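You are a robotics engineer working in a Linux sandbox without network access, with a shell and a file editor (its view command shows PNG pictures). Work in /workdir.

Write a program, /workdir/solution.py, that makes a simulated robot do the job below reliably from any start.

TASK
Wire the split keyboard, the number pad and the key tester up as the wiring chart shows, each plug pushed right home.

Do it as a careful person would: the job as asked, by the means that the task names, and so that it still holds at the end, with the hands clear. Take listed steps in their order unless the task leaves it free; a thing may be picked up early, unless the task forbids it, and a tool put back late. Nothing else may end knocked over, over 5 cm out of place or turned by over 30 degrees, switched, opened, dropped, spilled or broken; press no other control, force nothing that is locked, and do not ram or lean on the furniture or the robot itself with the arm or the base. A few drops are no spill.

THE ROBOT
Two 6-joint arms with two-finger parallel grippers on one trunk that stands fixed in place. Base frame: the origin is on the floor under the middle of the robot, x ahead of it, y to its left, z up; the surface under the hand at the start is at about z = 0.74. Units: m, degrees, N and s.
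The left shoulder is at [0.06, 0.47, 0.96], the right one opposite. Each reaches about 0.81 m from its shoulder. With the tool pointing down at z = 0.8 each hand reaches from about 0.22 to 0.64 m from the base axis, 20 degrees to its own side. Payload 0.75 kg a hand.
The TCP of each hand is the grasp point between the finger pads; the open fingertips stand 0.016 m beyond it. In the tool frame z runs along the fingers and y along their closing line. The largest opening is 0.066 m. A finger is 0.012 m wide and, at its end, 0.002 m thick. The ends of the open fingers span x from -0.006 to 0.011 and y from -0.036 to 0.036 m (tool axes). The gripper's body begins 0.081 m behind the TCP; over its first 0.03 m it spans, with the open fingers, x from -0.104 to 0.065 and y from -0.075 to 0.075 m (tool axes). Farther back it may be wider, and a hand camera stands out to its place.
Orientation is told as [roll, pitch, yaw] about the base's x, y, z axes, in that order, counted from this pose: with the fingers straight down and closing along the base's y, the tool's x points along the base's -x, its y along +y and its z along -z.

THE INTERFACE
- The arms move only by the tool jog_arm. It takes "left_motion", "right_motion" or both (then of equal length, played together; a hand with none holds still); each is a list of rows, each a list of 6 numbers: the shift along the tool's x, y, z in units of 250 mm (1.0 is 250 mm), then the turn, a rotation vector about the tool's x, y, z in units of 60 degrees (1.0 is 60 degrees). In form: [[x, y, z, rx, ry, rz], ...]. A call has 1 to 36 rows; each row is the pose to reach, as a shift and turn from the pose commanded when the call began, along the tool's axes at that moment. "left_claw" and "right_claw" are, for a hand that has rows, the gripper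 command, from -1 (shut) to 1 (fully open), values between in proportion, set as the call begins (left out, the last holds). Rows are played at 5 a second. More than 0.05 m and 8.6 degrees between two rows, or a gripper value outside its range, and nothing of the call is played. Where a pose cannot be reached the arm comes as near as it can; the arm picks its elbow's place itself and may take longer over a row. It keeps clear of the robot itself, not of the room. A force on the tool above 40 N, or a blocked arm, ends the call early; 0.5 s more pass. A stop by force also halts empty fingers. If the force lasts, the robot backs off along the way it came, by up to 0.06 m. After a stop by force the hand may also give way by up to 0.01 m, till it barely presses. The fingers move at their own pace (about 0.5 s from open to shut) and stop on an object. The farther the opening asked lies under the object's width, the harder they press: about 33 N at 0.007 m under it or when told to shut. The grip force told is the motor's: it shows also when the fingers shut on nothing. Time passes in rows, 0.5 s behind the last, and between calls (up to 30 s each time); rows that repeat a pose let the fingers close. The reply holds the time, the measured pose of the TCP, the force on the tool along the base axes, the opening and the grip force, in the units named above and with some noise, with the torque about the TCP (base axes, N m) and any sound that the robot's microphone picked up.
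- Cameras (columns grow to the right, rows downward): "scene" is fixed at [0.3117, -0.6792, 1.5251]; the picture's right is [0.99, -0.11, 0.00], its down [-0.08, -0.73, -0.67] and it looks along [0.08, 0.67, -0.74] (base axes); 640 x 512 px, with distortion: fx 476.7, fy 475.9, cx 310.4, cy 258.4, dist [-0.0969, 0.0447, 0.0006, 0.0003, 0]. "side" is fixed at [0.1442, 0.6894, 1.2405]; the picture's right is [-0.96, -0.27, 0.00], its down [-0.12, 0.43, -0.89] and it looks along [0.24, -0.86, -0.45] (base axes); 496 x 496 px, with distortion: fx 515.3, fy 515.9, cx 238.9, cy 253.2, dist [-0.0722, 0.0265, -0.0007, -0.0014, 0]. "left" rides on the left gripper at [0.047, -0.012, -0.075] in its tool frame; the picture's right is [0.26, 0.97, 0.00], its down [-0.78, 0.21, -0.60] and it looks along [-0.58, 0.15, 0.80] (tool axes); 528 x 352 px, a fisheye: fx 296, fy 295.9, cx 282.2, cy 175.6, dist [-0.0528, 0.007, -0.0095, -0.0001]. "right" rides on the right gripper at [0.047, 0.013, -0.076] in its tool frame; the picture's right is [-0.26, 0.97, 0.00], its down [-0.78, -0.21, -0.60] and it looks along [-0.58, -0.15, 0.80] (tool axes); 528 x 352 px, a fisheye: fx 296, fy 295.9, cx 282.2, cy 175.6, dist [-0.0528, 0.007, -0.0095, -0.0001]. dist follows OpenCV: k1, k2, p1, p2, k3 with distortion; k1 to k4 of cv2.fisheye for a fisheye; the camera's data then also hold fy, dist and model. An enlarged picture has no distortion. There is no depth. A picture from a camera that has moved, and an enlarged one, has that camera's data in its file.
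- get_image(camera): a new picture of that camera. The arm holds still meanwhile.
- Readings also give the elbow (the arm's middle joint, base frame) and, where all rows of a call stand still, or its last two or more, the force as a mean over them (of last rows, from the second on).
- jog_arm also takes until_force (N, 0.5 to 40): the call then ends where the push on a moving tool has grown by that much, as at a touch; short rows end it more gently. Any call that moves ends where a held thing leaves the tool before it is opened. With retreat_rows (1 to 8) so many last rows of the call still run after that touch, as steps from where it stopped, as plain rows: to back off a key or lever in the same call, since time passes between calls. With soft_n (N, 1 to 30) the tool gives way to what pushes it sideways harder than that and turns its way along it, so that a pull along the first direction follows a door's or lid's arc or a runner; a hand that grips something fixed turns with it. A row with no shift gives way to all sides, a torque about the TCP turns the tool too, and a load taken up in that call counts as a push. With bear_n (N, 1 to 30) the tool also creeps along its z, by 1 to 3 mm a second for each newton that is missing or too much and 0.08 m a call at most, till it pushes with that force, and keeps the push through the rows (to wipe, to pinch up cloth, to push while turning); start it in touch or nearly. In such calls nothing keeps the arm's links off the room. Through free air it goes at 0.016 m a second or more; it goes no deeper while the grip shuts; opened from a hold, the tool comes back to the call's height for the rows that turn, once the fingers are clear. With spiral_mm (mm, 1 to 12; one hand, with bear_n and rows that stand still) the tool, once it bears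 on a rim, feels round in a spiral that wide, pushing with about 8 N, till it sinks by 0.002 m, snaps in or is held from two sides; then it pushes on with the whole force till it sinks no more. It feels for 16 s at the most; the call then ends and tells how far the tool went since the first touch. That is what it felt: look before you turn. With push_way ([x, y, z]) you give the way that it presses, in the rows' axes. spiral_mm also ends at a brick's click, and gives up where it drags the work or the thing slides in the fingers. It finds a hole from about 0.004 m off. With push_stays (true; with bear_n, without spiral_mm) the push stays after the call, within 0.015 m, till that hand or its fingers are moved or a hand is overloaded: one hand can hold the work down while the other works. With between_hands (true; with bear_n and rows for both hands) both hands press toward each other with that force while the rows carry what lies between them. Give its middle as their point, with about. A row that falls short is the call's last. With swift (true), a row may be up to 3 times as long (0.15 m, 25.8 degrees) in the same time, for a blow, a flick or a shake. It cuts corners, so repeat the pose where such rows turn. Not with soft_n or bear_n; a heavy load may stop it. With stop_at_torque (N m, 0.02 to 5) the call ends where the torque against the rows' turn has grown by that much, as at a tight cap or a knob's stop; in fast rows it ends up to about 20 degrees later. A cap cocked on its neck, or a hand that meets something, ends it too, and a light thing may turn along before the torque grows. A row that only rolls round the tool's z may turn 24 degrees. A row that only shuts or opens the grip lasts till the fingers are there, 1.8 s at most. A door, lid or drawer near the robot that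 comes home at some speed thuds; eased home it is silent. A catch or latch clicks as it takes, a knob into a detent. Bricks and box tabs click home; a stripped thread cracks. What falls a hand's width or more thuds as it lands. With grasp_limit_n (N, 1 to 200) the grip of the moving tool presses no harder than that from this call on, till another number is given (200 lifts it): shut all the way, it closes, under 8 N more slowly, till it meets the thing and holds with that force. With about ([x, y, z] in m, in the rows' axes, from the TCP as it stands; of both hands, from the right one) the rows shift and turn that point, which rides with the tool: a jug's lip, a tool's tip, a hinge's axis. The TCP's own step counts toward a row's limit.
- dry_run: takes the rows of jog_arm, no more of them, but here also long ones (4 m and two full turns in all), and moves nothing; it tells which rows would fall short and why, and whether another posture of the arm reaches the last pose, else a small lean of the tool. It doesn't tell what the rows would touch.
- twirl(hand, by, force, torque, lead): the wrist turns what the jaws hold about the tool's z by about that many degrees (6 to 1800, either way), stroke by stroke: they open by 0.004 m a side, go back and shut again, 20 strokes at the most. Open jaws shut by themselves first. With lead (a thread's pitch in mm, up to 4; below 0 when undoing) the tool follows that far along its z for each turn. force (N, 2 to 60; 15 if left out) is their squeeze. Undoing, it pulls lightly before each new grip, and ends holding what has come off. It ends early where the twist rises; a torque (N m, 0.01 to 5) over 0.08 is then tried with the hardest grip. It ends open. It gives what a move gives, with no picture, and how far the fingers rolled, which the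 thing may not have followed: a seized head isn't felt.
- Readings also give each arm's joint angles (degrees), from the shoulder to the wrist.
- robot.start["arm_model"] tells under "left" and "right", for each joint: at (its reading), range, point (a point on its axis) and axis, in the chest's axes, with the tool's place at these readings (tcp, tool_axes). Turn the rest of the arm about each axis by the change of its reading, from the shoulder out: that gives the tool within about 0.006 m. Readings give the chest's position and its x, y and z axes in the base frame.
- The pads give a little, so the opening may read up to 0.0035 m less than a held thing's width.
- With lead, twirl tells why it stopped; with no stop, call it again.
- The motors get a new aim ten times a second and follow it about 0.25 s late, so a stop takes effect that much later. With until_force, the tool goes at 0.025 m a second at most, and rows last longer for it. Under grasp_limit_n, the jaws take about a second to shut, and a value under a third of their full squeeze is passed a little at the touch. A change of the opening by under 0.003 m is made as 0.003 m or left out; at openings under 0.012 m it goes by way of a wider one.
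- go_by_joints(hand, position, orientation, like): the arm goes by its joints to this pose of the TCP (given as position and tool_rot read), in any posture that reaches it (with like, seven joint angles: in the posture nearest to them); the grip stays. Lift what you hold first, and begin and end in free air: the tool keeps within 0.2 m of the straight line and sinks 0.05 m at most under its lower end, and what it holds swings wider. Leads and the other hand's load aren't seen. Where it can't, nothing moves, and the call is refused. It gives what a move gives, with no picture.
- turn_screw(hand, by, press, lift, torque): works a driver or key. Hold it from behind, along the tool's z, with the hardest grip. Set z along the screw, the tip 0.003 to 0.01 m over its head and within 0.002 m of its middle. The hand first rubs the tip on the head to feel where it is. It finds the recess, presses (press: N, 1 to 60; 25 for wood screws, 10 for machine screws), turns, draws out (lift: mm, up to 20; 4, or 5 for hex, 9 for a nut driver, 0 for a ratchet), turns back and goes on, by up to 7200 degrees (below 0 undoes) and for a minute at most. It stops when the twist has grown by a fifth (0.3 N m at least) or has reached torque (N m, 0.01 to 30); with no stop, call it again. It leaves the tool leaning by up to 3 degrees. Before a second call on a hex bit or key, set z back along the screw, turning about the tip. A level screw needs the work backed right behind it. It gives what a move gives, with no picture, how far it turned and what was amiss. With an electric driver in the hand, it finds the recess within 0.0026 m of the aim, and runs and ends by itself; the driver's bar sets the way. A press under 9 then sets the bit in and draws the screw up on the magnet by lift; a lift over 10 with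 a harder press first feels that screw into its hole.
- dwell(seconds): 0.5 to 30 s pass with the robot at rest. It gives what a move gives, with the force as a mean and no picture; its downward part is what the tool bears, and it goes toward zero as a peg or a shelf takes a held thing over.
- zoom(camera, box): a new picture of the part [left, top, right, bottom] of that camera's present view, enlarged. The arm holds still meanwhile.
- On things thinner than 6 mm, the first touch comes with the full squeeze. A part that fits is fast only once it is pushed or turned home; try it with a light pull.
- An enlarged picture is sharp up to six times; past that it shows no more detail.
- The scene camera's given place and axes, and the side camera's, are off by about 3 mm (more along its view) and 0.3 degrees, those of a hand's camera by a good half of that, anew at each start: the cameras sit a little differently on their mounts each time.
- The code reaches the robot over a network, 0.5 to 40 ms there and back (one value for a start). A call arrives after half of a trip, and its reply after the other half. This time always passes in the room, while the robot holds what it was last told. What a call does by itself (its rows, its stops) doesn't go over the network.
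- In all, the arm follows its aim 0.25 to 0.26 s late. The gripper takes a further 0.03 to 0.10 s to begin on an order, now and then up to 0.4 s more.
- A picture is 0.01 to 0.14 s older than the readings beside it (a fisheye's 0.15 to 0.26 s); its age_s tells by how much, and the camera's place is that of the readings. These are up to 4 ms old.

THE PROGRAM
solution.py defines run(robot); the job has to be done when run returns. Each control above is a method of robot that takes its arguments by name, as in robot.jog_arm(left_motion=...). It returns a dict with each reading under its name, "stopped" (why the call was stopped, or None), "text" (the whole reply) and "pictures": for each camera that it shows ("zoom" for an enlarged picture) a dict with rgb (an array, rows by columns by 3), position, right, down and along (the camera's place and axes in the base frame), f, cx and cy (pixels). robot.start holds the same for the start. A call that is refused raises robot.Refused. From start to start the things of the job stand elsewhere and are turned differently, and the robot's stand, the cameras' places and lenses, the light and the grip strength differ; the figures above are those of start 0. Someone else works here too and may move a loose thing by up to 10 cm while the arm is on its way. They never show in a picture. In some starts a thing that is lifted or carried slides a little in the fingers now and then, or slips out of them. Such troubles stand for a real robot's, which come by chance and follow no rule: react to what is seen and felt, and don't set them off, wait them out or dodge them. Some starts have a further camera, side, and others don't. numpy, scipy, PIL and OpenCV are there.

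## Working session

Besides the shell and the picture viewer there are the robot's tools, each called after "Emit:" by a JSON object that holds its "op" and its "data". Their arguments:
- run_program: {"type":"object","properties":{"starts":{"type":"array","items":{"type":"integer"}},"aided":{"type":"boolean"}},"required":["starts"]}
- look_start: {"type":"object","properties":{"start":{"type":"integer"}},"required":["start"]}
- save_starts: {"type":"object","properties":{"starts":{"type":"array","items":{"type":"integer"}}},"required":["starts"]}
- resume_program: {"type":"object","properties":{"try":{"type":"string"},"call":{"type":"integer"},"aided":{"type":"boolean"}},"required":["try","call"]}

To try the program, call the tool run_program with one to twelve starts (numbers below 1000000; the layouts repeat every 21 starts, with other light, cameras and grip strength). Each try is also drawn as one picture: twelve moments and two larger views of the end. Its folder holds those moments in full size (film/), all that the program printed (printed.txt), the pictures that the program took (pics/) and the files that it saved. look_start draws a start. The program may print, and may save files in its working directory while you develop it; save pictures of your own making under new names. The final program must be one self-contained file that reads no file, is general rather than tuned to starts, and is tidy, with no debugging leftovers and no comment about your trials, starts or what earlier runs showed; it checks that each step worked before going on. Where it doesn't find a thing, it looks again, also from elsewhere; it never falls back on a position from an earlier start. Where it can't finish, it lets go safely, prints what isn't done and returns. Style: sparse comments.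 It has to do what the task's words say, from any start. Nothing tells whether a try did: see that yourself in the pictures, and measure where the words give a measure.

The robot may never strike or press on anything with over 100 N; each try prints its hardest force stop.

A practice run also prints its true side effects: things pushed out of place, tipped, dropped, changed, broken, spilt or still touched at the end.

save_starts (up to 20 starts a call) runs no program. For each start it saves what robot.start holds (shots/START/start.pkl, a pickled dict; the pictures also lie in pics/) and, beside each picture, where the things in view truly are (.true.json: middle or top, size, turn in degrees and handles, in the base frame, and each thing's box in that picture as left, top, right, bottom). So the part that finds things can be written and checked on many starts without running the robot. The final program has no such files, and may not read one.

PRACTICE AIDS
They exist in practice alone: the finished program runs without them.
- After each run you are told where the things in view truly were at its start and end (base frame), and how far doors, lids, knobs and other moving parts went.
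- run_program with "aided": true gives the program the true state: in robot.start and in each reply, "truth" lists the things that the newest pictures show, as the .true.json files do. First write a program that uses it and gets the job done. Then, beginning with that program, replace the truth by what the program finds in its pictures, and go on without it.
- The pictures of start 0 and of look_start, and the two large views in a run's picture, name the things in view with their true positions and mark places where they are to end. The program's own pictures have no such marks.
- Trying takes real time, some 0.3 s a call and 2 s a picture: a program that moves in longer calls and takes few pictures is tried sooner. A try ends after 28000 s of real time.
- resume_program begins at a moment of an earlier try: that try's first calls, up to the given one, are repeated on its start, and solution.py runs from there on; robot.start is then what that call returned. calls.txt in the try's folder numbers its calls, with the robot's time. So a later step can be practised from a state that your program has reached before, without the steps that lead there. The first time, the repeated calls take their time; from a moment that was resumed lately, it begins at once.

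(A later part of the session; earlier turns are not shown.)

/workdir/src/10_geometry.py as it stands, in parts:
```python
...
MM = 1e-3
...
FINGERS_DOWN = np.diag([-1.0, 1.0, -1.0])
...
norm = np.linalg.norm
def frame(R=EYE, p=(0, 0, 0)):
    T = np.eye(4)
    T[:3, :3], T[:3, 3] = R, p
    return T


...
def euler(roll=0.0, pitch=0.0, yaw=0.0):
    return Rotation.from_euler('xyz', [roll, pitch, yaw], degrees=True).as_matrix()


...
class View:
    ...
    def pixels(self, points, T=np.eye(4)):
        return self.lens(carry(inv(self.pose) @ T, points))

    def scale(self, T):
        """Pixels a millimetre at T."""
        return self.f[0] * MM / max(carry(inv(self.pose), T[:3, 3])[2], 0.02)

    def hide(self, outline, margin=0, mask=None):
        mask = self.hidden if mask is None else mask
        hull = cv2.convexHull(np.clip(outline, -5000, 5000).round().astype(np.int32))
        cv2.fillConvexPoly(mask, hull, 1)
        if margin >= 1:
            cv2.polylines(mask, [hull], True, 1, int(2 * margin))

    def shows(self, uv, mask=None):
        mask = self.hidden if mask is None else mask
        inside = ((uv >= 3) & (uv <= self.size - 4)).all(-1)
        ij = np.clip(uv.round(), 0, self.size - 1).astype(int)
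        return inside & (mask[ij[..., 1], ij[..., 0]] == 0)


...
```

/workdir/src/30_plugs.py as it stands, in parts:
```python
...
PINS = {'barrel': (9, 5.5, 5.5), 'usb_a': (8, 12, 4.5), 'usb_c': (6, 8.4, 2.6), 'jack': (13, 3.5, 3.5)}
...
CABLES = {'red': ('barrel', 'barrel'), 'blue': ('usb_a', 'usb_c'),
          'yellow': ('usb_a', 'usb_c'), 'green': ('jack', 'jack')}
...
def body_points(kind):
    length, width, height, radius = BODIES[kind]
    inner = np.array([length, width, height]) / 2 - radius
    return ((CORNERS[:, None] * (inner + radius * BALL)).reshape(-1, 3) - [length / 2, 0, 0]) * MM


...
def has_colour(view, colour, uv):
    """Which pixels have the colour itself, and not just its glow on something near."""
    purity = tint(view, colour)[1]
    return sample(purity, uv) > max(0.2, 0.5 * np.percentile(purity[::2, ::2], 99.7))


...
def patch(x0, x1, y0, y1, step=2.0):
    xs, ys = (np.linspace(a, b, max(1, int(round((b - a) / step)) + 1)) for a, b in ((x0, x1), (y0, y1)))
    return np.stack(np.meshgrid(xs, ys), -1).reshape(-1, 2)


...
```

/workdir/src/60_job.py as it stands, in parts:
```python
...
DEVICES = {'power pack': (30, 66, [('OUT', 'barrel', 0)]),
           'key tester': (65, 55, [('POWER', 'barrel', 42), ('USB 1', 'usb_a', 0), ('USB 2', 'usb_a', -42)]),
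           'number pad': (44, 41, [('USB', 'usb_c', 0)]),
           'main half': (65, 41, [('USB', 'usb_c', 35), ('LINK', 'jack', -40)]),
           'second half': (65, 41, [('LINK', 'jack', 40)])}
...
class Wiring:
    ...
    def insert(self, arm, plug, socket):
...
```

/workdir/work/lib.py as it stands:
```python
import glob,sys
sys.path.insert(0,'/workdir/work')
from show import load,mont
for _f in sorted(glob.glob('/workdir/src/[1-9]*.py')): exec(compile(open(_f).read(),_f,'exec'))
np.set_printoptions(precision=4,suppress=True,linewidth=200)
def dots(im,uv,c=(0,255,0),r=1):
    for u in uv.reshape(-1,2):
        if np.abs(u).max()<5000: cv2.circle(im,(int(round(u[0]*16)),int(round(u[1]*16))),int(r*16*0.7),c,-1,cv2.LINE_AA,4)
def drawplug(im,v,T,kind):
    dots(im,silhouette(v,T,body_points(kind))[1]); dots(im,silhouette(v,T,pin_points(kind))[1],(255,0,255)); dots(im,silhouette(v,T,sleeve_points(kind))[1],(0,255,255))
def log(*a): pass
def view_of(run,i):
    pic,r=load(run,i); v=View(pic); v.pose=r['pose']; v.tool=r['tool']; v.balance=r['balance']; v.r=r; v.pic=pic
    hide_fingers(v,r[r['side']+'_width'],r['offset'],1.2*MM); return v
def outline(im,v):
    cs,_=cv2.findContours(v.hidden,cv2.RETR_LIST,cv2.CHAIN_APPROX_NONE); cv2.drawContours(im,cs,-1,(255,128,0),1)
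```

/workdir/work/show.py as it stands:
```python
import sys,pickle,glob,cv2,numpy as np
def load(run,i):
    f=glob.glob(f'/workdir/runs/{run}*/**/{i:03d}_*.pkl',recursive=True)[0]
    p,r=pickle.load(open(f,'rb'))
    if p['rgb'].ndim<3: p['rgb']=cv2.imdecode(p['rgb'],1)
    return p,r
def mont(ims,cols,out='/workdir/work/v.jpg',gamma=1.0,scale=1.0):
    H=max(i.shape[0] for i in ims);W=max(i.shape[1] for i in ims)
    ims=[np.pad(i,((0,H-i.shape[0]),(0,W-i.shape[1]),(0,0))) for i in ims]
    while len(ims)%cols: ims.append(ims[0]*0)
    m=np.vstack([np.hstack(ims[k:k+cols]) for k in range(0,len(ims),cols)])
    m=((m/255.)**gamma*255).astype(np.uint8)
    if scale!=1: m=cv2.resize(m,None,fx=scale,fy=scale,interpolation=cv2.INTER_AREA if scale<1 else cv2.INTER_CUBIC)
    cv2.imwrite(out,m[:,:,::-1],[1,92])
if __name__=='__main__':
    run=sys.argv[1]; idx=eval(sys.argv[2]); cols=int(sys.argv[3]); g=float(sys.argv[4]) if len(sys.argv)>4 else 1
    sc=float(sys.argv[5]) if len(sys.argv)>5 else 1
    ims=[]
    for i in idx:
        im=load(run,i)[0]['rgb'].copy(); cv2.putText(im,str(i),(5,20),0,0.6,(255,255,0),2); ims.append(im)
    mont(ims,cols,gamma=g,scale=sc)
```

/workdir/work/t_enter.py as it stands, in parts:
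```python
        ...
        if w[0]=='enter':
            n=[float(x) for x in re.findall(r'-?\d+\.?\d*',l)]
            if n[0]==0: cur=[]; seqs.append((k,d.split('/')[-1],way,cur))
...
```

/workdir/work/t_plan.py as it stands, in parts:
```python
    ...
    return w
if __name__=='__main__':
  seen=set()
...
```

```bash
cd /workdir; grep -n "yaw\|sockets" runs/023_start27/log.txt | cut -c1-220 | head -40; ls runs/023_start27 | grep -v pkl | head -30; cat work/t_moved.py | head -30; python3 -c "
import pickle,sys
sys.path.insert(0,'work')
from show import load
p,r=load('023_start27',131); print(r.keys()); print(r.get('truth'))" | cut -c1-1500
```

```text
3:  sockets [0. 0. 0.] 0.0
6:  sockets barrel [531.1 308.9 766.2] 4.1 [1.8 0.9 0. ] -0.0
10:  sockets barrel [533.6 222.6 764.2] 0.0 barrel [524.6 308.7 764.5] 4.7 [2.4 1.1 0. ] -0.0
15:  sockets barrel [528.2 221.5 763.4] 0.7 usb_a [528.4 179.6 763.6] 0.7 usb_a [528.9 137.9 763.7] 0.4 [2.6 0.8 0. ] -0.0
20:  sockets usb_a [524.3 136.6 763.4] 0.7 usb_a [524.4 178.5 763.1] 0.6 usb_c [551.5  46.2 749.4] 2.7 [2.6 0.3 0. ] -0.0
23:  sockets usb_c [545.9  44.5 748.4] 2.8 [2.7 0.4 0. ] -0.0
24:  yaw [-5.4 -4.5 -3.8 -3.3 -4.7]
26:  sockets [0. 0. 0.] 0.0
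28:  sockets [0. 0. 0.] 0.0
31:  sockets jack [523.5 -221.4  752.8] 1.8 [-0.3 1.6 -0. ] 0.0
35:  sockets jack [520.8 -220.9  750.4] 1.5 jack [531.4 -141.2  750.7] 0.7 [-0.5 2.3 -0. ] 0.0
39:  sockets usb_c [528.3 -65.8 749.6] 0.8 jack [528.9 -140.4  749.5] 0.1 [-0.7 2.7 -0. ] 0.0
42:  sockets usb_c [526.4 -65.6 749. ] 0.1 [-0.6 2.9 -0. ] 0.0
43:  yaw [2.3 2.1 1.6]
46:  sockets barrel [531.2 300.7 767.5] 0.3 [1.6 1.7 0. ] 4.5
62:  sockets barrel [551.  301.3 767.8] -0.6 [1.6 1.6 0. ] 4.5
65:  sockets usb_a [530.7 170.3 766.9] -4.0 [1.6 0.8 0. ] 4.5
78:  sockets usb_a [549.9 166.3 767. ] -0.5 [1.7 0.6 0. ] 4.5
81:  sockets usb_c [548.3  36.5 752.4] -1.5 [0.9 0.3 0. ] 4.5
92:  sockets usb_c [549.3  36.8 752.7] -1.6 [0.9 0. 0. ] 4.5
95:  sockets usb_c [529.2 -60.4 753.1] 2.4 [-0.2 2.6 0. ] -2.1
110:  sockets usb_c [546.1 -58.6 753.2] 0.5 [-0.1 2.4 0. ] -2.1
113:  sockets jack [522.6 -215.5  753.7] 3.8 [-0.2 2.3 0. ] -2.1
129:  sockets jack [546.3 -213.3  753.6] 0.7 [-0.1 2.4 0. ] -2.1
152:  sockets usb_a [549.9 123.6 766.7] -0.8 [1.8 0.4 0. ] 4.5
224:  sockets usb_c [549.1  36.4 753.2] -1.8 [1.3 0.2 0. ] 4.5
297:  sockets barrel [551.1 300.2 767.2] -0.7 [2. 1.6 0. ] 4.5
380:  sockets barrel [549.9 208.5 767.2] -0.6 [2. 1. 0.] 4.5
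442:  sockets usb_c [546.4 -58.4 753.2] 0.5 [-0.1 2.5 0. ] -2.1
524:  sockets usb_a [549.4 169.  766.6] -0.4 [0.8 1. 0. ] 4.5
556:  sockets [-0.1 2.5 0. ] -2.1
558:  sockets [-0.1 2.5 0. ] -2.1
560:  sockets [-0.1 2.5 0. ] -2.1
562:  sockets [-0.1 2.5 0. ] -2.1
564:  sockets [-0.1 2.5 0. ] -2.1
566:  sockets [-0.1 2.5 0. ] -2.1
568:  sockets [-0.1 2.5 0. ] -2.1
570:  sockets [-0.1 2.5 0. ] -2.1
574:  sockets [0.8 1. 0. ] 4.5
576:  sockets [0.8 1. 0. ] 4.5
calls.txt
film
film.png
first.st
log.txt
pics
printed.txt
solution.py
state_0000.st
state_0191.st
state_0242.st
state_0311.st
state_0332.st
state_0394.st
state_0463.st
state_0488.st
state_0533.st
state_0574.st
state_0668.st
state_0748.st
state_0758.st
state_0768.st
state_0795.st
state_0806.st
state_0841.st
state_0884.st
state_0911.st
state_0937.st
import pickle,glob,sys,json,numpy as np
for run in sorted(sum([glob.glob('/workdir/runs/'+a+'*') for a in sys.argv[1:]],[])):
    n=int(run.split('start')[1])%21
    init=json.load(open(glob.glob('/workdir/shots/%d/pics/*scene*.true.json'%n)[0]))
    init=init if isinstance(init,list) else [v for v in init.values() if isinstance(v,list)][0]
    known={}
    for t in init:
        if 'cable' not in t['name'] and 'centre' in t: known.setdefault(t['name'],[]).append(np.array(t['centre']))
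    out=[]; touched=set(); cur=None; picjob={}
    for l in open(run+'/log.txt'):
        w=l.split()
        if w and w[0]=='pic': picjob[int(w[1])]=cur
        if w and w[0]=='down': cur=True
    firstdown=min([k for k,v in picjob.items() if v] or [999])
    held=set()
    for i,f in enumerate(sorted(glob.glob(run+'/*.pkl'))):
        p,d=pickle.load(open(f,'rb'))
        for t in d.get('truth',[]):
            if 'cable' in t['name'] or 'centre' not in t: continue
            c=np.array(t['centre']); olds=known.setdefault(t['name'],[c])
            o=min(olds,key=lambda o:np.linalg.norm(o-c)); dist=np.linalg.norm(o-c)
            near=min(np.linalg.norm(np.array(d[s+'_position'])-c) for s in ('left','right'))
            if 'plug' in t['name']:
                if near<0.03 and min(d['left_width'],d['right_width'])<0.03: held.add(t['name'])
                if dist>0.012 and t['name'] not in held: out.append('%s@%d %s'%(t['name'],i,((c-o)*1e3).round())); olds.append(c)
            elif dist>0.003:
                if dist>0.03 or c[0]<o[0]-0.006 or abs(c[1]-o[1])>0.012: out.append('%s@%d %s'%(t['name'],i,((c-o)*1e3).round()))
                known[t['name']]=[c]
    print(run[14:],firstdown,out[:6])
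dict_keys(['stopped', 'text', 'time', 'left_position', 'left_tool_rot', 'left_contact_force', 'left_wrist_torque', 'left_width', 'left_grip_force', 'left_joint angles', 'left_elbow', 'right_position', 'right_tool_rot', 'right_contact_force', 'right_wrist_torque', 'right_width', 'right_grip_force', 'right_joint angles', 'right_elbow', 'chest position', 'chest axes', 'truth', 'left_mean force', 'right_mean force', "right joints allow a turn about the tool's z of", "left joints allow a turn about the tool's z of", '1.74 times; it has an f, cx and cy of its own', '1.70 times; it has an f, cx and cy of its own', '1.69 times; it has an f, cx and cy of its own', '1.71 times; it has an f, cx and cy of its own', '1.72 times; it has an f, cx and cy of its own', '1.67 times; it has an f, cx and cy of its own', '1.76 times; it has an f, cx and cy of its own', '1.73 times; it has an f, cx and cy of its own', '1.68 times; it has an f, cx and cy of its own', '2.93 times; it has an f, cx and cy of its own', '2.86 times; it has an f, cx and cy of its own', '2.89 times; it has an f, cx and cy of its own', '3.01 times; it has an f, cx and cy of its own', '3.02 times; it has an f, cx and cy of its own', '3.03 times; it has an f, cx and cy of its own', '3.05 times; it has an f, cx and cy of its own', '3.06 times; it has an f, cx and cy of its own', '1.59 times; it has an f, cx and cy of its own', '1.52 times; it has an f, cx and cy of its own', '1.57 times; it has an f, cx and cy of its own', '2.
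[{'name': 'red cable', 'centre': [0.442, 0.254, 0.754], 'corners': [[0.399, 0.285, 0.745], [0.398, 0.223, 0.745], [0.515, 0.208, 0.767], [0.516, 0.299, 0.768]], 'top_z': 0.768}, {'name': 'red plug', 'centre': [0.536, 0.299, 0.768], 'size': [0.011, 0.011, 0.045], 'yaw': -90.0, 'tilt': 91, 'foot_top_z': [0.762, 0.774]}, {'name': 'red plug', 'centre': [0.536, 0.208, 0.768], 'size': [0.011, 0.011, 0.045], 'yaw': -89.0, 'tilt': 91, 'foot_top_z': [0.761, 0.774]}, {'name': 'yellow cable', 'centre': [0.442, 0.081, 0.754], 'corners': [[0.398, 0.112, 0.749], [0.4, 0.047, 0.747], [0.516, 0.036, 0.755], [0.516, 0.125, 0.768]], 'top_z': 0.768}, {'name': 'yellow plug', 'centre': [0.536, 0.125, 0.768], 'size': [0.016, 0.009, 0.044], 'yaw': -90.0, 'tilt': 90, 'foot_top_z': [0.763, 0.773]}, {'name': 'yellow plug', 'centre': [0.535, 0.036, 0.755], 'size': [0.013, 0.008, 0.042], 'yaw': -90.0, 'tilt': 90, 'foot_top_z': [0.751, 0.759]}, {'name': 'blue cable', 'centre': [0.397, -0.005, 0.744], 'corners': [[0.332, 0.039, 0.742], [0.403, -0.073, 0.743], [0.516, -0.064, 0.755], [0.376, 0.078, 0.742]], 'top_z': 0.755}, {'name': 'blue plug', 'centre': [0.466, 0.03, 0.744], 'size': [0.016, 0.009, 0.044], 'yaw': -118.0, 'tilt': 90, 'foot_top_z': [0.74, 0.749]}, {'name': 'blue plug', 'centre': [0.535, -0.064, 0.755], 'size': [0.013, 0.008, 0.042], 'yaw': -90.0, 'tilt': 90, 'foot_top_z': [0.751, 0.759]}, {'name': 'green cable', 'centre': [0.35, -0.272, 0.743], 'corners': [[0.305, -0.305, 0.742], [0.416, -0
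```

```bash
cd /workdir/work; cat > t_far.py <<'EOF'
from lib import *
import pickle,re
rows=[]
for d in sorted(glob.glob('/workdir/runs/02[013]_*')):
    run=d.split('/')[-1]; cur=None; E={}
    for l in open(d+'/log.txt'):
        w=l.split()
        if not w: continue
        if w[0]=='pic':
            pic,r=load(run,int(w[1])); cur=r if r['tool'][2,3]>0.96 else None
        if w[0]=='plug' and cur is not None and float(w[-2])+float(w[-1])>2.3:
            n=[float(x) for x in re.findall(r'-?\d+\.?\d*',l[l.find('['):])]
            p=np.array(n[:2])
            T=[np.array(t['centre'][:2])*1e3+14*np.array([np.cos(np.radians(t['yaw']+90)),np.sin(np.radians(t['yaw']+90))]) for t in cur.get('truth',[]) if t['name']==w[1]+' plug']
            if not T: continue
            t=min(T,key=lambda t:norm(t-p))
            if norm(t-p)<50: E.setdefault((cur['side'][0],int(round(cur['tool'][1,3]/0.18))),[]).append(p-t)
    print(run,' '.join('%s%d:%s'%(k[0],k[1],np.median(v,0).round().astype(int)) for k,v in sorted(E.items())))
EOF
python3 t_far.py
```

```text
020_start10 l0:[ 0 10] l1:[-2  7] r-2:[-11 -11] r-1:[ -6 -12]
020_start14 l0:[ 3 14] l1:[ 4 17] l2:[-8 26] r-1:[-9 -4]
020_start17 l0:[-7 -1] l1:[-7 -3] r-2:[-10   3] r-1:[-9 -1]
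020_start18 l0:[-11  -4] l1:[-13  -8] r-2:[-9  0] r-1:[-5 -2]
020_start19 l0:[-10  -1] l1:[-9 -4] r-1:[-9  3]
020_start2 l0:[-2  4] l1:[-2  5] l2:[-4  6] r-1:[-18   6]
021_start21 l0:[-3  2] l1:[0 3] r-2:[ -5 -12] r-1:[ -1 -14]
021_start22 l0:[ 4 10] l1:[-1 10] l2:[-8  8] r-2:[-8  3] r-1:[-11   4]
021_start23 l0:[-1  1] l1:[-2  3] l2:[3 4] r-1:[-14   8]
021_start24 l0:[-3  1] l1:[-2  3] r-2:[-5 -7] r-1:[-3 -5]
021_start25 l0:[-4  3] l1:[-9 -1] r-2:[-6  7] r-1:[-9  7]
021_start26 l0:[-9  4] l1:[-11   5] l2:[-10  -2] r-2:[-4 -2] r-1:[-3 -3]
021_start27 l0:[ -9 -23] l1:[-11 -16] l2:[ -1 -22] r-2:[-9 -2] r-1:[-9  2]
021_start28 l0:[-1  2] l1:[-6 -2] r-2:[ -2 -12] r-1:[0 1]
021_start29 l0:[-1  8] l1:[-2  6] l2:[-5  6] r-2:[-8 -3] r-1:[-3 -4]
021_start30 l0:[ -8 -14] l1:[ -8 -12] l2:[-1 -8] r-2:[-4  0] r-1:[-6  8]
023_start22 l0:[0 5] l1:[-4 10] l2:[-8  8] r-1:[-10   4]
023_start24 l0:[-6 -2] l1:[-3  0] r-2:[-5 -8] r-1:[-3 -7]
023_start27 l0:[ -3 -22] l1:[ -8 -18] l2:[  0 -20] r-2:[-9 -1] r-1:[-9  3]
023_start30 l0:[ -9 -14] l1:[ -9 -13] l2:[-1 -9] r-2:[-4  3] r-1:[-6  9]
```

```bash
cd /workdir; grep -n "" runs/023_start27/log.txt | awk -F: '/pic 204 /{f=1} /pic 234 /{f=0} f' | cut -c1-180 | grep -v "pic \|hand \[" | head -80; python3 work/show.py 023_start27 "[204,207,208,209,212,217,218,220,221,229,230,233]" 4 0.7 0.6
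```

```text
680:  plug green jack [495.6 -228.5 740.5] [1.1 2.4 -50.5] 1.59 0.65
682:  order [('yellow', 'blue')] key tester USB 1 7.6 main half LINK 7.0
683:JOB main half LINK [493. -224.6 741.9] [1.5 3. -51.4] 2.39 right -20 0.0 0
685:    cand jack [544.4 -120. 753.4] [0.5 -0.2 -0.5] 0.86 1.00 0.97 1.00
686:  sockets jack [544.2 -120.3  753.2] -0.5 [-0.3 2.6 -0. ] -1.7
688:  plug green jack [499.7 -226.4 738.7] [1.2 1.2 -54.2] 1.69 0.79
690:  plug green jack [499.7 -227. 741.7] [-1.8 0.7 -54.1] 1.70 0.83
691:  strands 703 -30.0 7 [-1.8 0.7 -54.1]
692:  down [-3.5 11.1 2.6] [-2.1 3.8 4.7]
693:  grip 9.0 32.6
698:  sock [-0.6 1.4 -1.1] 0.56 0.57 [52.7 36.7] TIP [-23.2 -4.7 -4.9] [0.5 8.8 -1.7]
703:  sock [0.5 1.5 -2.2] 0.92 0.91 [97.6 45.4] TIP [-31.1 -3.1 -2. ] [-0.4 -0.3 0.2]
706:  sock [-0.2 -0.2 0.8] 0.65 0.72 [66.2 52.3] TIP [-18.4 -1.5 -0.1] [0. -0.6 -0.2]
711:  glide -6.5 [-7. 0.5 0.3]
712:  glide -4.5 [-5.4 0.3 1. ]
715:  glide -3.5 [-3. -0.2 -0.1]
718:  enter 0 [0. 0.] [0.6 -0.5 -1. ] [-1.9 -2.2 0.8]
721:  enter 3 [0.3 0.5] [1.1 0.5 1.9] [-1.1 1.4 -2.9]
722:   [742 jog_arm t=917.2] heard: snap
723:  pressed 27 [19.9 -3.6 1.1] 1
725:  check main half LINK 0.89 0.86 0.64 [-1.7 -0.4 -1.6] [-3. -0.1 0. ] 0.06
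726:ROUND 11 call 748
727:JOB again main half LINK 3.06163348421878
729:  plug green jack [544.5 -123. 750.3] [0.6 1.2 1.6] 1.53 0.85
730:  plug green jack [518.4 -158.8 750.2] [0.3 -1.3 -149.4] 1.32 0.23
732:  plug green jack [519.6 -124.4 751.2] [0.7 -1.1 -178.6] 1.59 0.56
734:  plug green jack [520.8 -124.2 755.1] [6.8 1.1 -177.8] 1.57 0.56
736:  check main half LINK 0.84 0.86 0.66 [-1.8 -0.4 -1.6] [-3. -0.2 0. ] 0.07
737:SETBACK the green plug does not show from near by
738:ROUND 12 call 758
739:JOB again main half LINK 3.082169494771398
741:  plug green jack [544.5 -123.1 750.2] [0.6 1.1 1.6] 1.52 0.91
742:  plug green jack [515.8 -158.3 754.8] [-0.3 -0.4 -146.5] 1.34 0.17
744:  plug green jack [519.7 -124.6 750.4] [0.8 0.2 -178.5] 1.60 0.61
746:  plug green jack [520.6 -125. 748.2] [-2.6 -8.8 -179.7] 1.61 0.58
748:  check main half LINK 0.79 0.89 0.67 [-1.8 -0.4 -1.6] [-3. -0.2 0. ] 0.05
749:SETBACK the green plug does not show from near by
750:ROUND 13 call 768
751:JOB again main half LINK 3.06021088597867
753:  plug green jack [544.7 -123.2 750.1] [0.1 1.1 1.5] 1.46 0.95
755:  plug green jack [519.5 -124.4 751.4] [0.6 -1.8 -178.7] 1.56 0.64
757:  plug green jack [545.1 -123.8 751.6] [-1.9 0.3 1.4] 1.52 0.96
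758:  down [-0.3 -1.6 -0. ] [-3.4 -2.1 0. ]
759:  grip 8.8 32.6
762:   [788 jog_arm t=968.2] stops so far: 2, the hardest at 40 N stopped in row 3 (right hand): the arm was blocked; the commanded pose is now the measured one
763:  pressed 30 [10.5 0.7 -0.5] 0
766:  sock [0. 2.8 4.4] 0.56 0.33 [53.3 23.4] TIP [10.2 -2.2 -4.3] [-0.4 0. 0. ]
768:  check main half LINK 0.77 0.88 0.61 [-2. -0.5 -1.5] [-3.2 -0.3 0. ] 0.10
769:ROUND 14 call 795
```

View /workdir/work/v.jpg

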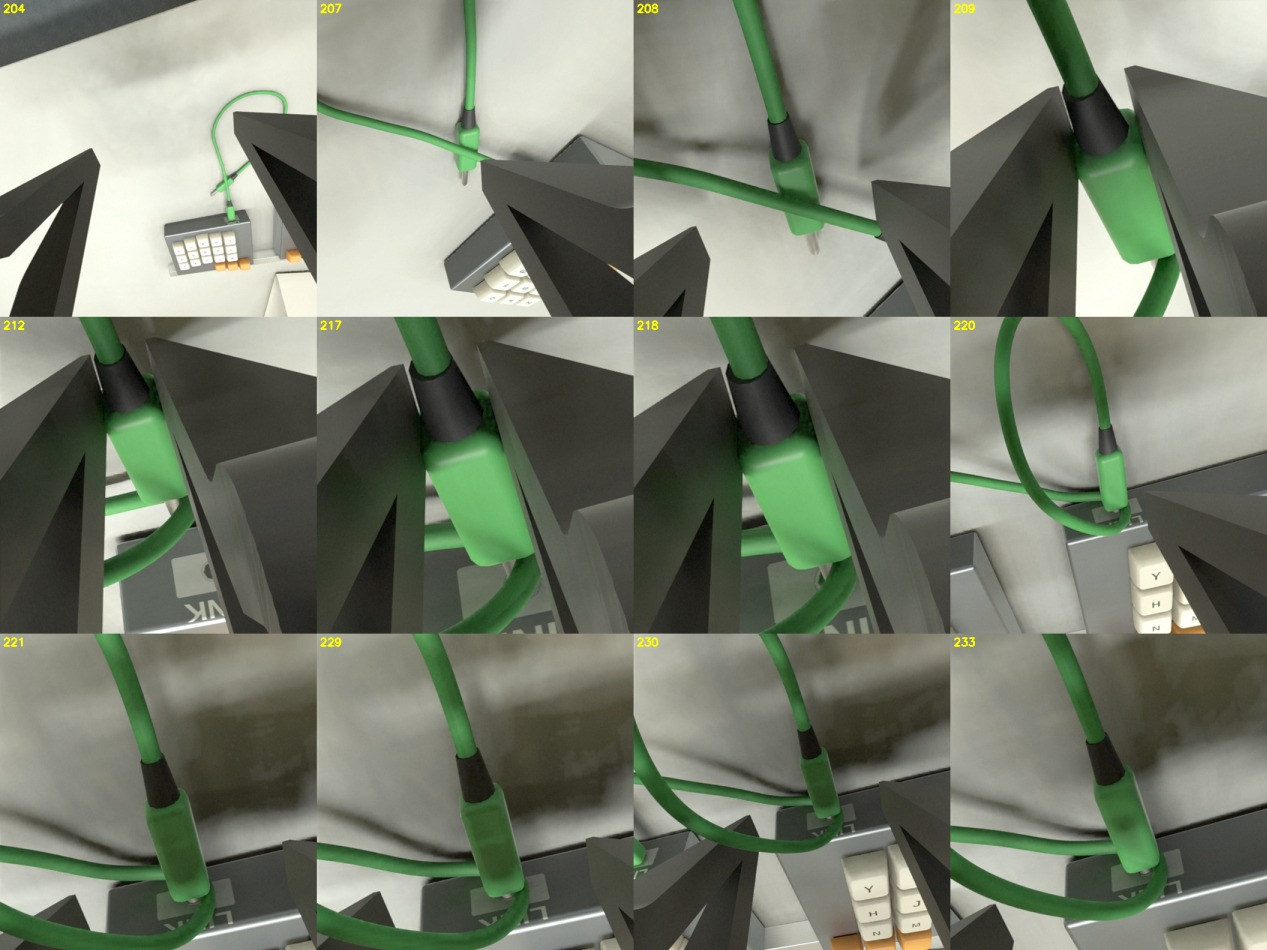

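```bash
cd /workdir; grep -n "" runs/023_start27/log.txt | awk -F: '/pic 74 /{f=1} /pic 87 /{f=0} f' | cut -c1-180 | grep -v "pic " | head -40; echo; grep -n "" runs/023_start30/log.txt | awk -F: '/pic 31 /{f=1} /pic 39 /{f=0} f' | cut -c1-180 | grep -v "pic " | head -40; grep -c . runs/023_start27/calls.txt; sed -n 296,304p runs/023_start27/calls.txt | cut -c1-300
```

```text
307:  hand [-7.3 -0.3 15.7] [-0.4 11.9 -1.4] 0.90
309:  hand [-7.3 -0.3 15.6] [-0.3 11.9 -1.4] 0.93
310:  sock [1. 0.8 0.2] 0.92 1.00 [96.7 43.1] TIP [-22.7 -0.7 1. ] [-0.1 -0.4 -0.3]
312:  hand [-7.2 -0.3 15.6] [-0.3 11.9 -1.4] 0.93
313:  sock [0.2 0.2 0.1] 0.90 1.00 [97. 42.] TIP [-13.2 0.8 0.1] [-0.3 -0.3 0.2]
315:  hand [-7.2 -0.3 15.5] [-0.4 11.9 -1.4] 0.94
316:  sock [-0. -0.3 -0.1] 0.89 1.00 [94.9 44.4] TIP [-6.9 -0.1 -0.2] [0.1 -0.2 -0.3]
317:  glide -6.5 [-6.9 -0.1 -0.2]
318:  glide -4.5 [-4.5 -0.2 -0.2]
320:  hand [-7.2 -0.3 15.5] [-0.4 12.1 -1.2] 0.85
321:  enter 0 [0. 0.] [0.5 0.3 -0.6] [-3. -0.7 1.4]
323:  hand [-7.2 -0.3 15.6] [-0.3 12.3 -1.2] 0.85
324:  enter 3 [0. 0.3] [1.7 0.2 -0.8] [-5.8 1.1 1.7]
325:   [304 jog_arm t=361.1] stops so far: 1, the hardest at 40 N stopped in row 3 (left hand): the force on the tool passed its limit at 40 N (the readings are from after the stop
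326:  pressed 30 [4.2 -1.4 0.2] 0
328:  hand [-7.2 -0.3 15.1] [-0.2 11.4 -1.2] 0.85
330:  check power pack OUT 0.97 1.00 0.79 [-4.2 0.6 -1.9] [-5.8 0.3 0. ] 0.19
331:ROUND 3 call 311
332:JOB again power pack OUT 5.966685282671153
334:  plug red barrel [545.9 300.3 765.2] [1.1 -1.8 -2.8] 1.79 0.82
336:  plug red barrel [546.7 301.2 767.1] [0.9 -2.7 -2.9] 1.80 0.95
337:  down [0.3 0.1 -0.1] [-2.1 1.6 1.2]
338:  grip 9.8 32.9
340:  hand [-9.6 -0.2 17.8] [-0.1 15.5 -0.6] 0.93
341:   [326 jog_arm t=384.3] heard: snap
342:  pressed 21 [9.1 1.3 0.2] 1
344:  check power pack OUT 0.97 1.00 0.94 [1. 0.1 -1.4] [-0.2 -0.1 -0. ] 0.00
345:ROUND 4 call 332
347:  plug red barrel [443.2 218.9 738.7] [5.7 3.3 -12.7] 1.69 0.93

159:  hand [-11.9 -1.8 14.4] [-0.4 6.2 0.4] 0.89
160:  sock [0. -0.2 -0.1] 0.88 1.00 [94.1 70.4] TIP [-14.2 -0.3 -0.3] [0.1 0. -0.4]
162:  hand [-11.8 -1.8 14.3] [-0.5 6.4 0.3] 0.90
163:  sock [0.1 0.5 0.1] 0.90 1.00 [94.4 63.8] TIP [-6.7 -0.1 -0.6] [-0.2 0.1 0.1]
164:  glide -6.5 [-6.7 -0.1 -0.6]
165:  glide -4.5 [-4.6 1.1 0.3]
167:  hand [-11.8 -1.8 14.4] [-0.5 6.4 0.2] 0.91
168:  sock [0.2 -0.2 0.2] 0.90 1.00 [94.8 55.7] TIP [-4.3 0.4 -0.1] [-0.6 -0. 0.6]
169:  glide -3.5 [-4.3 0.4 -0.1]
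171:  hand [-11.8 -1.8 14.3] [-0.5 6.5 0.2] 0.90
172:  enter 0 [0. 0.] [-0.8 -0. -0.6] [-4.9 0.5 1.9]
174:  hand [-11.8 -1.8 14.3] [-0.6 6.5 0.2] 0.88
175:  enter 3 [0. 0.3] [0.5 -0.1 -0.5] [-4.9 0.5 0. ]
177:  hand [-11.8 -1.8 14.3] [-0.6 6.6 0.2] 0.88
178:  enter 6 [0. 0.2] [1.5 0. -0.4] [-7.2 0.6 -0.7]
179:   [170 jog_arm t=205.2] stops so far: 1, the hardest at 40 N stopped in row 4 (left hand): the force on the tool passed its limit at 40 N (the readings are from after the stop
180:   [171 jog_arm t=206.7] heard: snap
181:  pressed 30 [9.7 0.9 4.1] 1
183:  check power pack OUT 0.97 1.00 0.94 [1. 0.2 -2. ] [-0.7 -0.1 0. ] 0.00
184:ROUND 1 call 177
186:  plug blue usb_a [404.5 61. 742.4] [-1.7 -0.2 -19.6] 1.09 0.53
187:  plug blue usb_c [402.8 58.8 744.4] [0.4 -0.5 -25.1] 1.09 0.53
188:  plug red barrel [449.2 246.9 738.2] [5.9 3.3 -0.4] 1.80 0.97
189:  plug yellow usb_a [429.7 202. 739.4] [2.2 1.8 0.5] 1.73 0.93
190:  plug yellow usb_a [429.8 99.7 741.9] [-1.8 1.9 -4.5] 1.64 0.65
191:  plug yellow usb_c [427.6 199.9 744.4] [-1.7 2.5 -2.3] 1.73 0.65
192:  plug yellow usb_c [430.3 101.4 741.4] [-1.2 1.3 -0.7] 1.64 0.84
965
296 350.8 s zoom
297 352.2 s jog_arm
298 353.5 s jog_arm
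299 354.8 s jog_arm
300 356.1 s jog_arm
301 357.4 s jog_arm
302 358.8 s jog_arm
303 360.1 s jog_arm
304 361.1 s jog_arm
```

```bash
cd /workdir; cat src/20_sockets.py | sed -n 1,143p | head -150; cat work/ed.py
```

```text
# Sockets. Frame: middle of the plate, x into the device, z up. Sizes in mm.
PLATE = (20.1, 10.85)
HOLES = {'barrel': (6.65, 6.65), 'usb_a': (13.25, 5.75), 'usb_c': (9.65, 3.7), 'jack': (4.65, 4.65)}
SOCKET_HEIGHTS = {'barrel': 28.5 * MM, 'usb_a': 28.5 * MM, 'usb_c': 14 * MM, 'jack': 14 * MM}
ROUND = ('barrel', 'jack')
HOLE_RISE = 0.3


def on_face(yz, rise=0.0):
    return np.concatenate([np.full(yz.shape[:-1] + (1,), -rise), yz], -1) * MM


def rectangle(size, counts):
    points, normals = [], []
    for side in (-1, 1):
        for axis in (0, 1):
            p, n = np.zeros((2, counts[1 - axis], 2))
            p[:, 1 - axis] = np.linspace(-1, 1, len(p)) * (size[1 - axis] / 2 - min(1.2, size[1] / 8))
            p[:, axis], n[:, axis] = side * size[axis] / 2, side
            points.append(p)
            normals.append(n)
    return np.vstack(points), np.vstack(normals)


def socket_outline(kind):
    """Outline points, and a step from each towards its darker side."""
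    p, n = rectangle(PLATE, (30, 16))
    points, steps = [on_face(p)], [on_face(n)]
    if kind in ROUND:
        a = np.linspace(0, 2 * np.pi, 32, endpoint=False)
        n = np.c_[np.cos(a), np.sin(a)]
        p = n * HOLES[kind] / 2
    elif kind:
        p, n = rectangle(HOLES[kind], (14, 6))
    if kind:
        points.append(on_face(p, HOLE_RISE))
        steps.append(on_face(-n))
    return np.vstack(points), np.vstack(steps)


def socket_pattern(kind, yz):
    y, z = np.abs(yz[..., 0]), np.abs(yz[..., 1])
    w, h = HOLES[kind]
    hole = np.hypot(y, z) < w / 2 if kind in ROUND else (y < w / 2) & (z < h / 2)
    return ((y < PLATE[0] / 2) & (z < PLATE[1] / 2) & ~hole).astype(np.float32)


def face_grid(half_width, low, high, step):
    return np.stack(np.meshgrid(np.arange(-half_width, half_width + 1e-6, step),
                                np.arange(low, high + 1e-6, step)), -1)


def shade(view):
    if not hasattr(view, 'shade'):
        view.shade = np.log(cv2.GaussianBlur(view.rgb @ np.float32([0.5, 0.4, 0.1]), (0, 0), 0.6) + 12)
        view.grey = view.rgb @ np.float32([0.5, 0.4, 0.1])
    return view.shade


def likeness(view, T, kind):
    """Correlation of what shows at T with a socket of this kind, and the share of it that shows."""
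    yz = face_grid(12, -7.4, 6.8, 0.3)
    uv = view.pixels(on_face(yz), T)
    seen = view.shows(uv)
    pattern = socket_pattern(kind, yz)[seen]
    if seen.mean() < 0.1 or pattern.std() < 0.1:
        return 0.0, 0.0
    return float(np.nan_to_num(np.corrcoef(sample(shade(view), uv)[seen], pattern)[0, 1])), float(seen.mean())


def fit_socket(view, T, kind, leeway, reach=0.8):
    shade(view)
    points, steps = socket_outline(kind)
    along = np.cross(steps, EYE[0])

    def match(T, reach):
        uv = view.pixels(points, T)
        tangent = view.pixels(points + 0.01 * along, T) - uv
        normals = unit(tangent[:, ::-1] * [1, -1])
        normals *= np.sign(((view.pixels(points + 0.01 * steps, T) - uv) * normals).sum(1))[:, None]
        seen = view.shows(uv)
        if not seen.any():
            return points, uv, normals, seen
        uv, normals = uv[seen], normals[seen]
        offset, fall = find_edges(view.grey, uv, normals, reach)
        found = uv + normals * offset[:, None]
        return points[seen], found, normals, (fall > max(2.5, 0.3 * np.median(fall))) & view.shows(found)

    reaches = np.maximum(np.array([1, 0.6, 0.3, 0.2]) * reach * view.scale(T), [3, 2.5, 2, 2])
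    return fit_pose(view, T, match, reaches, T, leeway)


def search_face(view, T, kinds, half_width, half_height, slants, least):
    """Likely sockets in the plane of T, of which at least a given share shows: (correlation, frame), best first."""
    step = 0.5
    yz = face_grid(half_width + 14, -half_height - 9, half_height + 9, step)
    uv = view.pixels(on_face(yz), T)
    seen = view.shows(uv).astype(np.float32)
    image = sample(cv2.GaussianBlur(shade(view), (0, 0), max(0.5, 0.2 * view.scale(T))), uv)
    image = (image - np.median(image)) * seen
    local = face_grid(14, -9, 9, step)
    best = 0.0
    for slant in slants:
        warped = np.stack([local[..., 0], local[..., 1] - slant * local[..., 0]], -1)
        window = ((np.abs(warped[..., 0]) < 12) & (np.abs(warped[..., 1]) < 7.1)).astype(np.float32)
        count = cv2.matchTemplate(seen, window, cv2.TM_CCORR) + 1e-3
        mean = cv2.matchTemplate(image, window, cv2.TM_CCORR) / count
        variance = cv2.matchTemplate(image**2, window, cv2.TM_CCORR) / count - mean**2
        for kind in kinds:
            pattern = socket_pattern(kind, warped)
            lit = cv2.matchTemplate(seen, pattern, cv2.TM_CCORR) / count
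            both = cv2.matchTemplate(image, pattern, cv2.TM_CCORR) / count
            score = (both - mean * lit) / np.sqrt((np.abs(variance) + 0.002) * (np.abs(lit - lit**2) + 0.01))
            best = np.maximum(best, score * (count > least * window.sum()))
    peaks = np.argwhere((best > 0.45) & (best >= cv2.dilate(best, np.ones((9, 17), np.uint8))))
    middle = np.array(local.shape[:2]) // 2
    found = [(float(best[tuple(at)]), T @ shift(*on_face(yz[tuple(at + middle)]))) for at in peaks]
    return sorted(found, key=lambda item: -item[0])


def find_sockets(view, T, depth, half_width, half_height):
    """All sockets that show whole in a box about T (mm), as (kind, frame)."""
    found, tried, sockets = [], [], []
    for x in np.linspace(-depth, depth, 1 + 2 * int(np.ceil(depth / 14))):
        found += search_face(view, T @ shift(x * MM), ('barrel', 'usb_a', 'usb_c'), half_width, half_height,
                             (-0.2, -0.1, 0, 0.1, 0.2), 0.9)
    for first, S in sorted(found, key=lambda item: -item[0]):
        spot = view.pixels(S[:3, 3])
        if len(tried) >= 8 or any(norm(spot - other) < 4 * view.scale(S) for other in tried):
            continue
        tried.append(spot)
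        S, _ = fit_socket(view, S, None, spread(20, [4, 4, 15]), 1.6)
        kind = max(HOLES, key=lambda kind: likeness(view, S, kind)[0])
        S, share = fit_socket(view, S, kind, spread(20, 10), 0.6)
        score, seen = likeness(view, S, kind)
        upright = S[2, 2] > np.cos(np.radians(11)) and abs(S[2, 3] - TABLE - SOCKET_HEIGHTS[kind]) < 0.02
        log('    cand', kind, S[:3, 3] * 1e3, angles(S), '%.2f %.2f %.2f %.2f' % (first, share, score, seen)) if score > 0.7 else 0
        if share > 0.75 and score > 0.8 and seen > 0.9 and upright:
            if all(norm(S[:3, 3] - other[:3, 3]) > 0.01 for _, other in sockets):
                sockets.append((kind, S))
    return sockets
def sub(path, old, new):
    s=open('/workdir/'+path).read()
    assert s.count(old)==1, (s.count(old),old)
    open('/workdir/'+path,'w').write(s.replace(old,new))
def between(path, a, b, new):
    s=open('/workdir/'+path).read()
    i=s.index(a); j=s.index(b,i+1) if b else len(s)
    open('/workdir/'+path,'w').write(s[:i]+new+s[j:])
J='src/60_job.py'
```

```bash
cd /workdir/work; cat > t_hook.py <<'EOF'
from lib import *
import pickle,re
def snag(view,P,kind):
    view.hide(view.pixels(body_points(kind), P), 0.8 * view.scale(P))
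    uv = view.pixels(np.insert(patch(0, PINS[kind][0], -7, 7, 0.5), 2, 3, 1)[None] * MM, P)
    seen = view.shows(uv)
    return {c[0]:round((has_colour(view, c, uv) & seen).sum()*0.25) for c in CABLES}, seen.sum()*0.25
if __name__=='__main__':
 for d in sorted(glob.glob('/workdir/runs/02[0-3]_*')):
    run=d.split('/')[-1]; out=[]; armed=False
    for l in open(d+'/log.txt'):
        w=l.split()
        if not w: continue
        if w[0]=='JOB':
            name=l[4:l.find('[')].strip(); 
            kind=next((k for dev,(_,_,es) in DEVICES.items() for lab,k,_ in es if name==dev+' '+lab),None)
        if w[0]=='pic': pic=int(w[1])
        if w[0]=='hand': n=[float(x) for x in re.findall(r'-?\d+\.?\d*',l[l.find('['):])]; hp=pic
        if l.startswith('  glide -6.5') and kind:
            v=view_of(run,hp); P=v.tool@frame(FINGERS_DOWN@euler(*n[3:6]),np.array(n[:3])*MM)
            s,seen=snag(v,P,kind)
            out.append('%d:%s/%d'%(hp,''.join('%s%d'%i for i in s.items() if i[1]),seen))
    print(run,' '.join(out))
EOF
python3 t_hook.py
```

```text
020_start10 34:/74 49:/73 64:/87 78:/55 92:/81 106:/56 119:/87 131:/87
020_start14 32:/86 53:/49 71:/53 97:/51 110:/82 131:/24 153:/43 166:/38
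020_start17 34:/55 49:/62 75:/52 90:/81 104:y1/74 118:/51 133:y2/73 144:/70
020_start18 33:/57 49:/54 63:/88 77:/51 93:/81 106:/48 121:y1/64 132:/62
020_start19 37:/85 58:/21 77:/44 99:/42 112:/29 123:/27 154:/35 170:/71
020_start2 33:/32 46:/32 66:/39 90:/73 104:/83 117:/43 131:/63 143:/60
021_start21 33:/36 57:/87 72:/48 87:/48 101:/86 114:/33 133:/17 155:/15
021_start22 32:/88 48:/49 63:/55 117:/49 139:/66 162:/68 210:b38/52
021_start23 32:/87 47:/46 66:/45 85:/47 99:/126 112:/115 125:y1/85 137:/50
021_start24 33:/49 49:/48 73:r1/27 91:/32 108:/38 132:/71 149:/50 166:/55 184:/52 207:/70 227:/66 242:/74
021_start25 33:/58 48:/55 63:/81 77:/40 94:/86 107:/45 122:/55 133:/57
021_start26 32:/42 46:/42 60:/84 78:r8/18 106:/80 127:/42 148:/40 163:/37
021_start27 33:/41 54:/41 76:/35 101:/87 123:/55 160:y1/99 173:/101
021_start28 34:/63 50:/63 70:/84 85:/59 101:/85 117:/55 130:y2/118 140:/112
021_start29 32:/54 46:/53 59:/87 73:/49 88:/83 104:/48 116:/65 130:/68
021_start30 32:/75 51:/65 66:/89 81:/55 102:/55 130:/80 144:/75 168:/83
022_start22 31:/87 91:/81 168:/49 272:/48
023_start22 33:/87 48:/47 65:/53 81:/52 95:/87 109:/52 120:/70 131:/61
023_start24 33:/47 48:/81 63:/48 76:/72 111:/27 126:/51 140:y1/69 152:/67
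023_start27 33:/86 54:/36 77:/44 103:/40 124:/56 191:y2/108 215:g44/97 256:/84
023_start30 32:/70 47:/67 61:/89 78:/89 92:/59 106:/53 120:/82 132:/77
```

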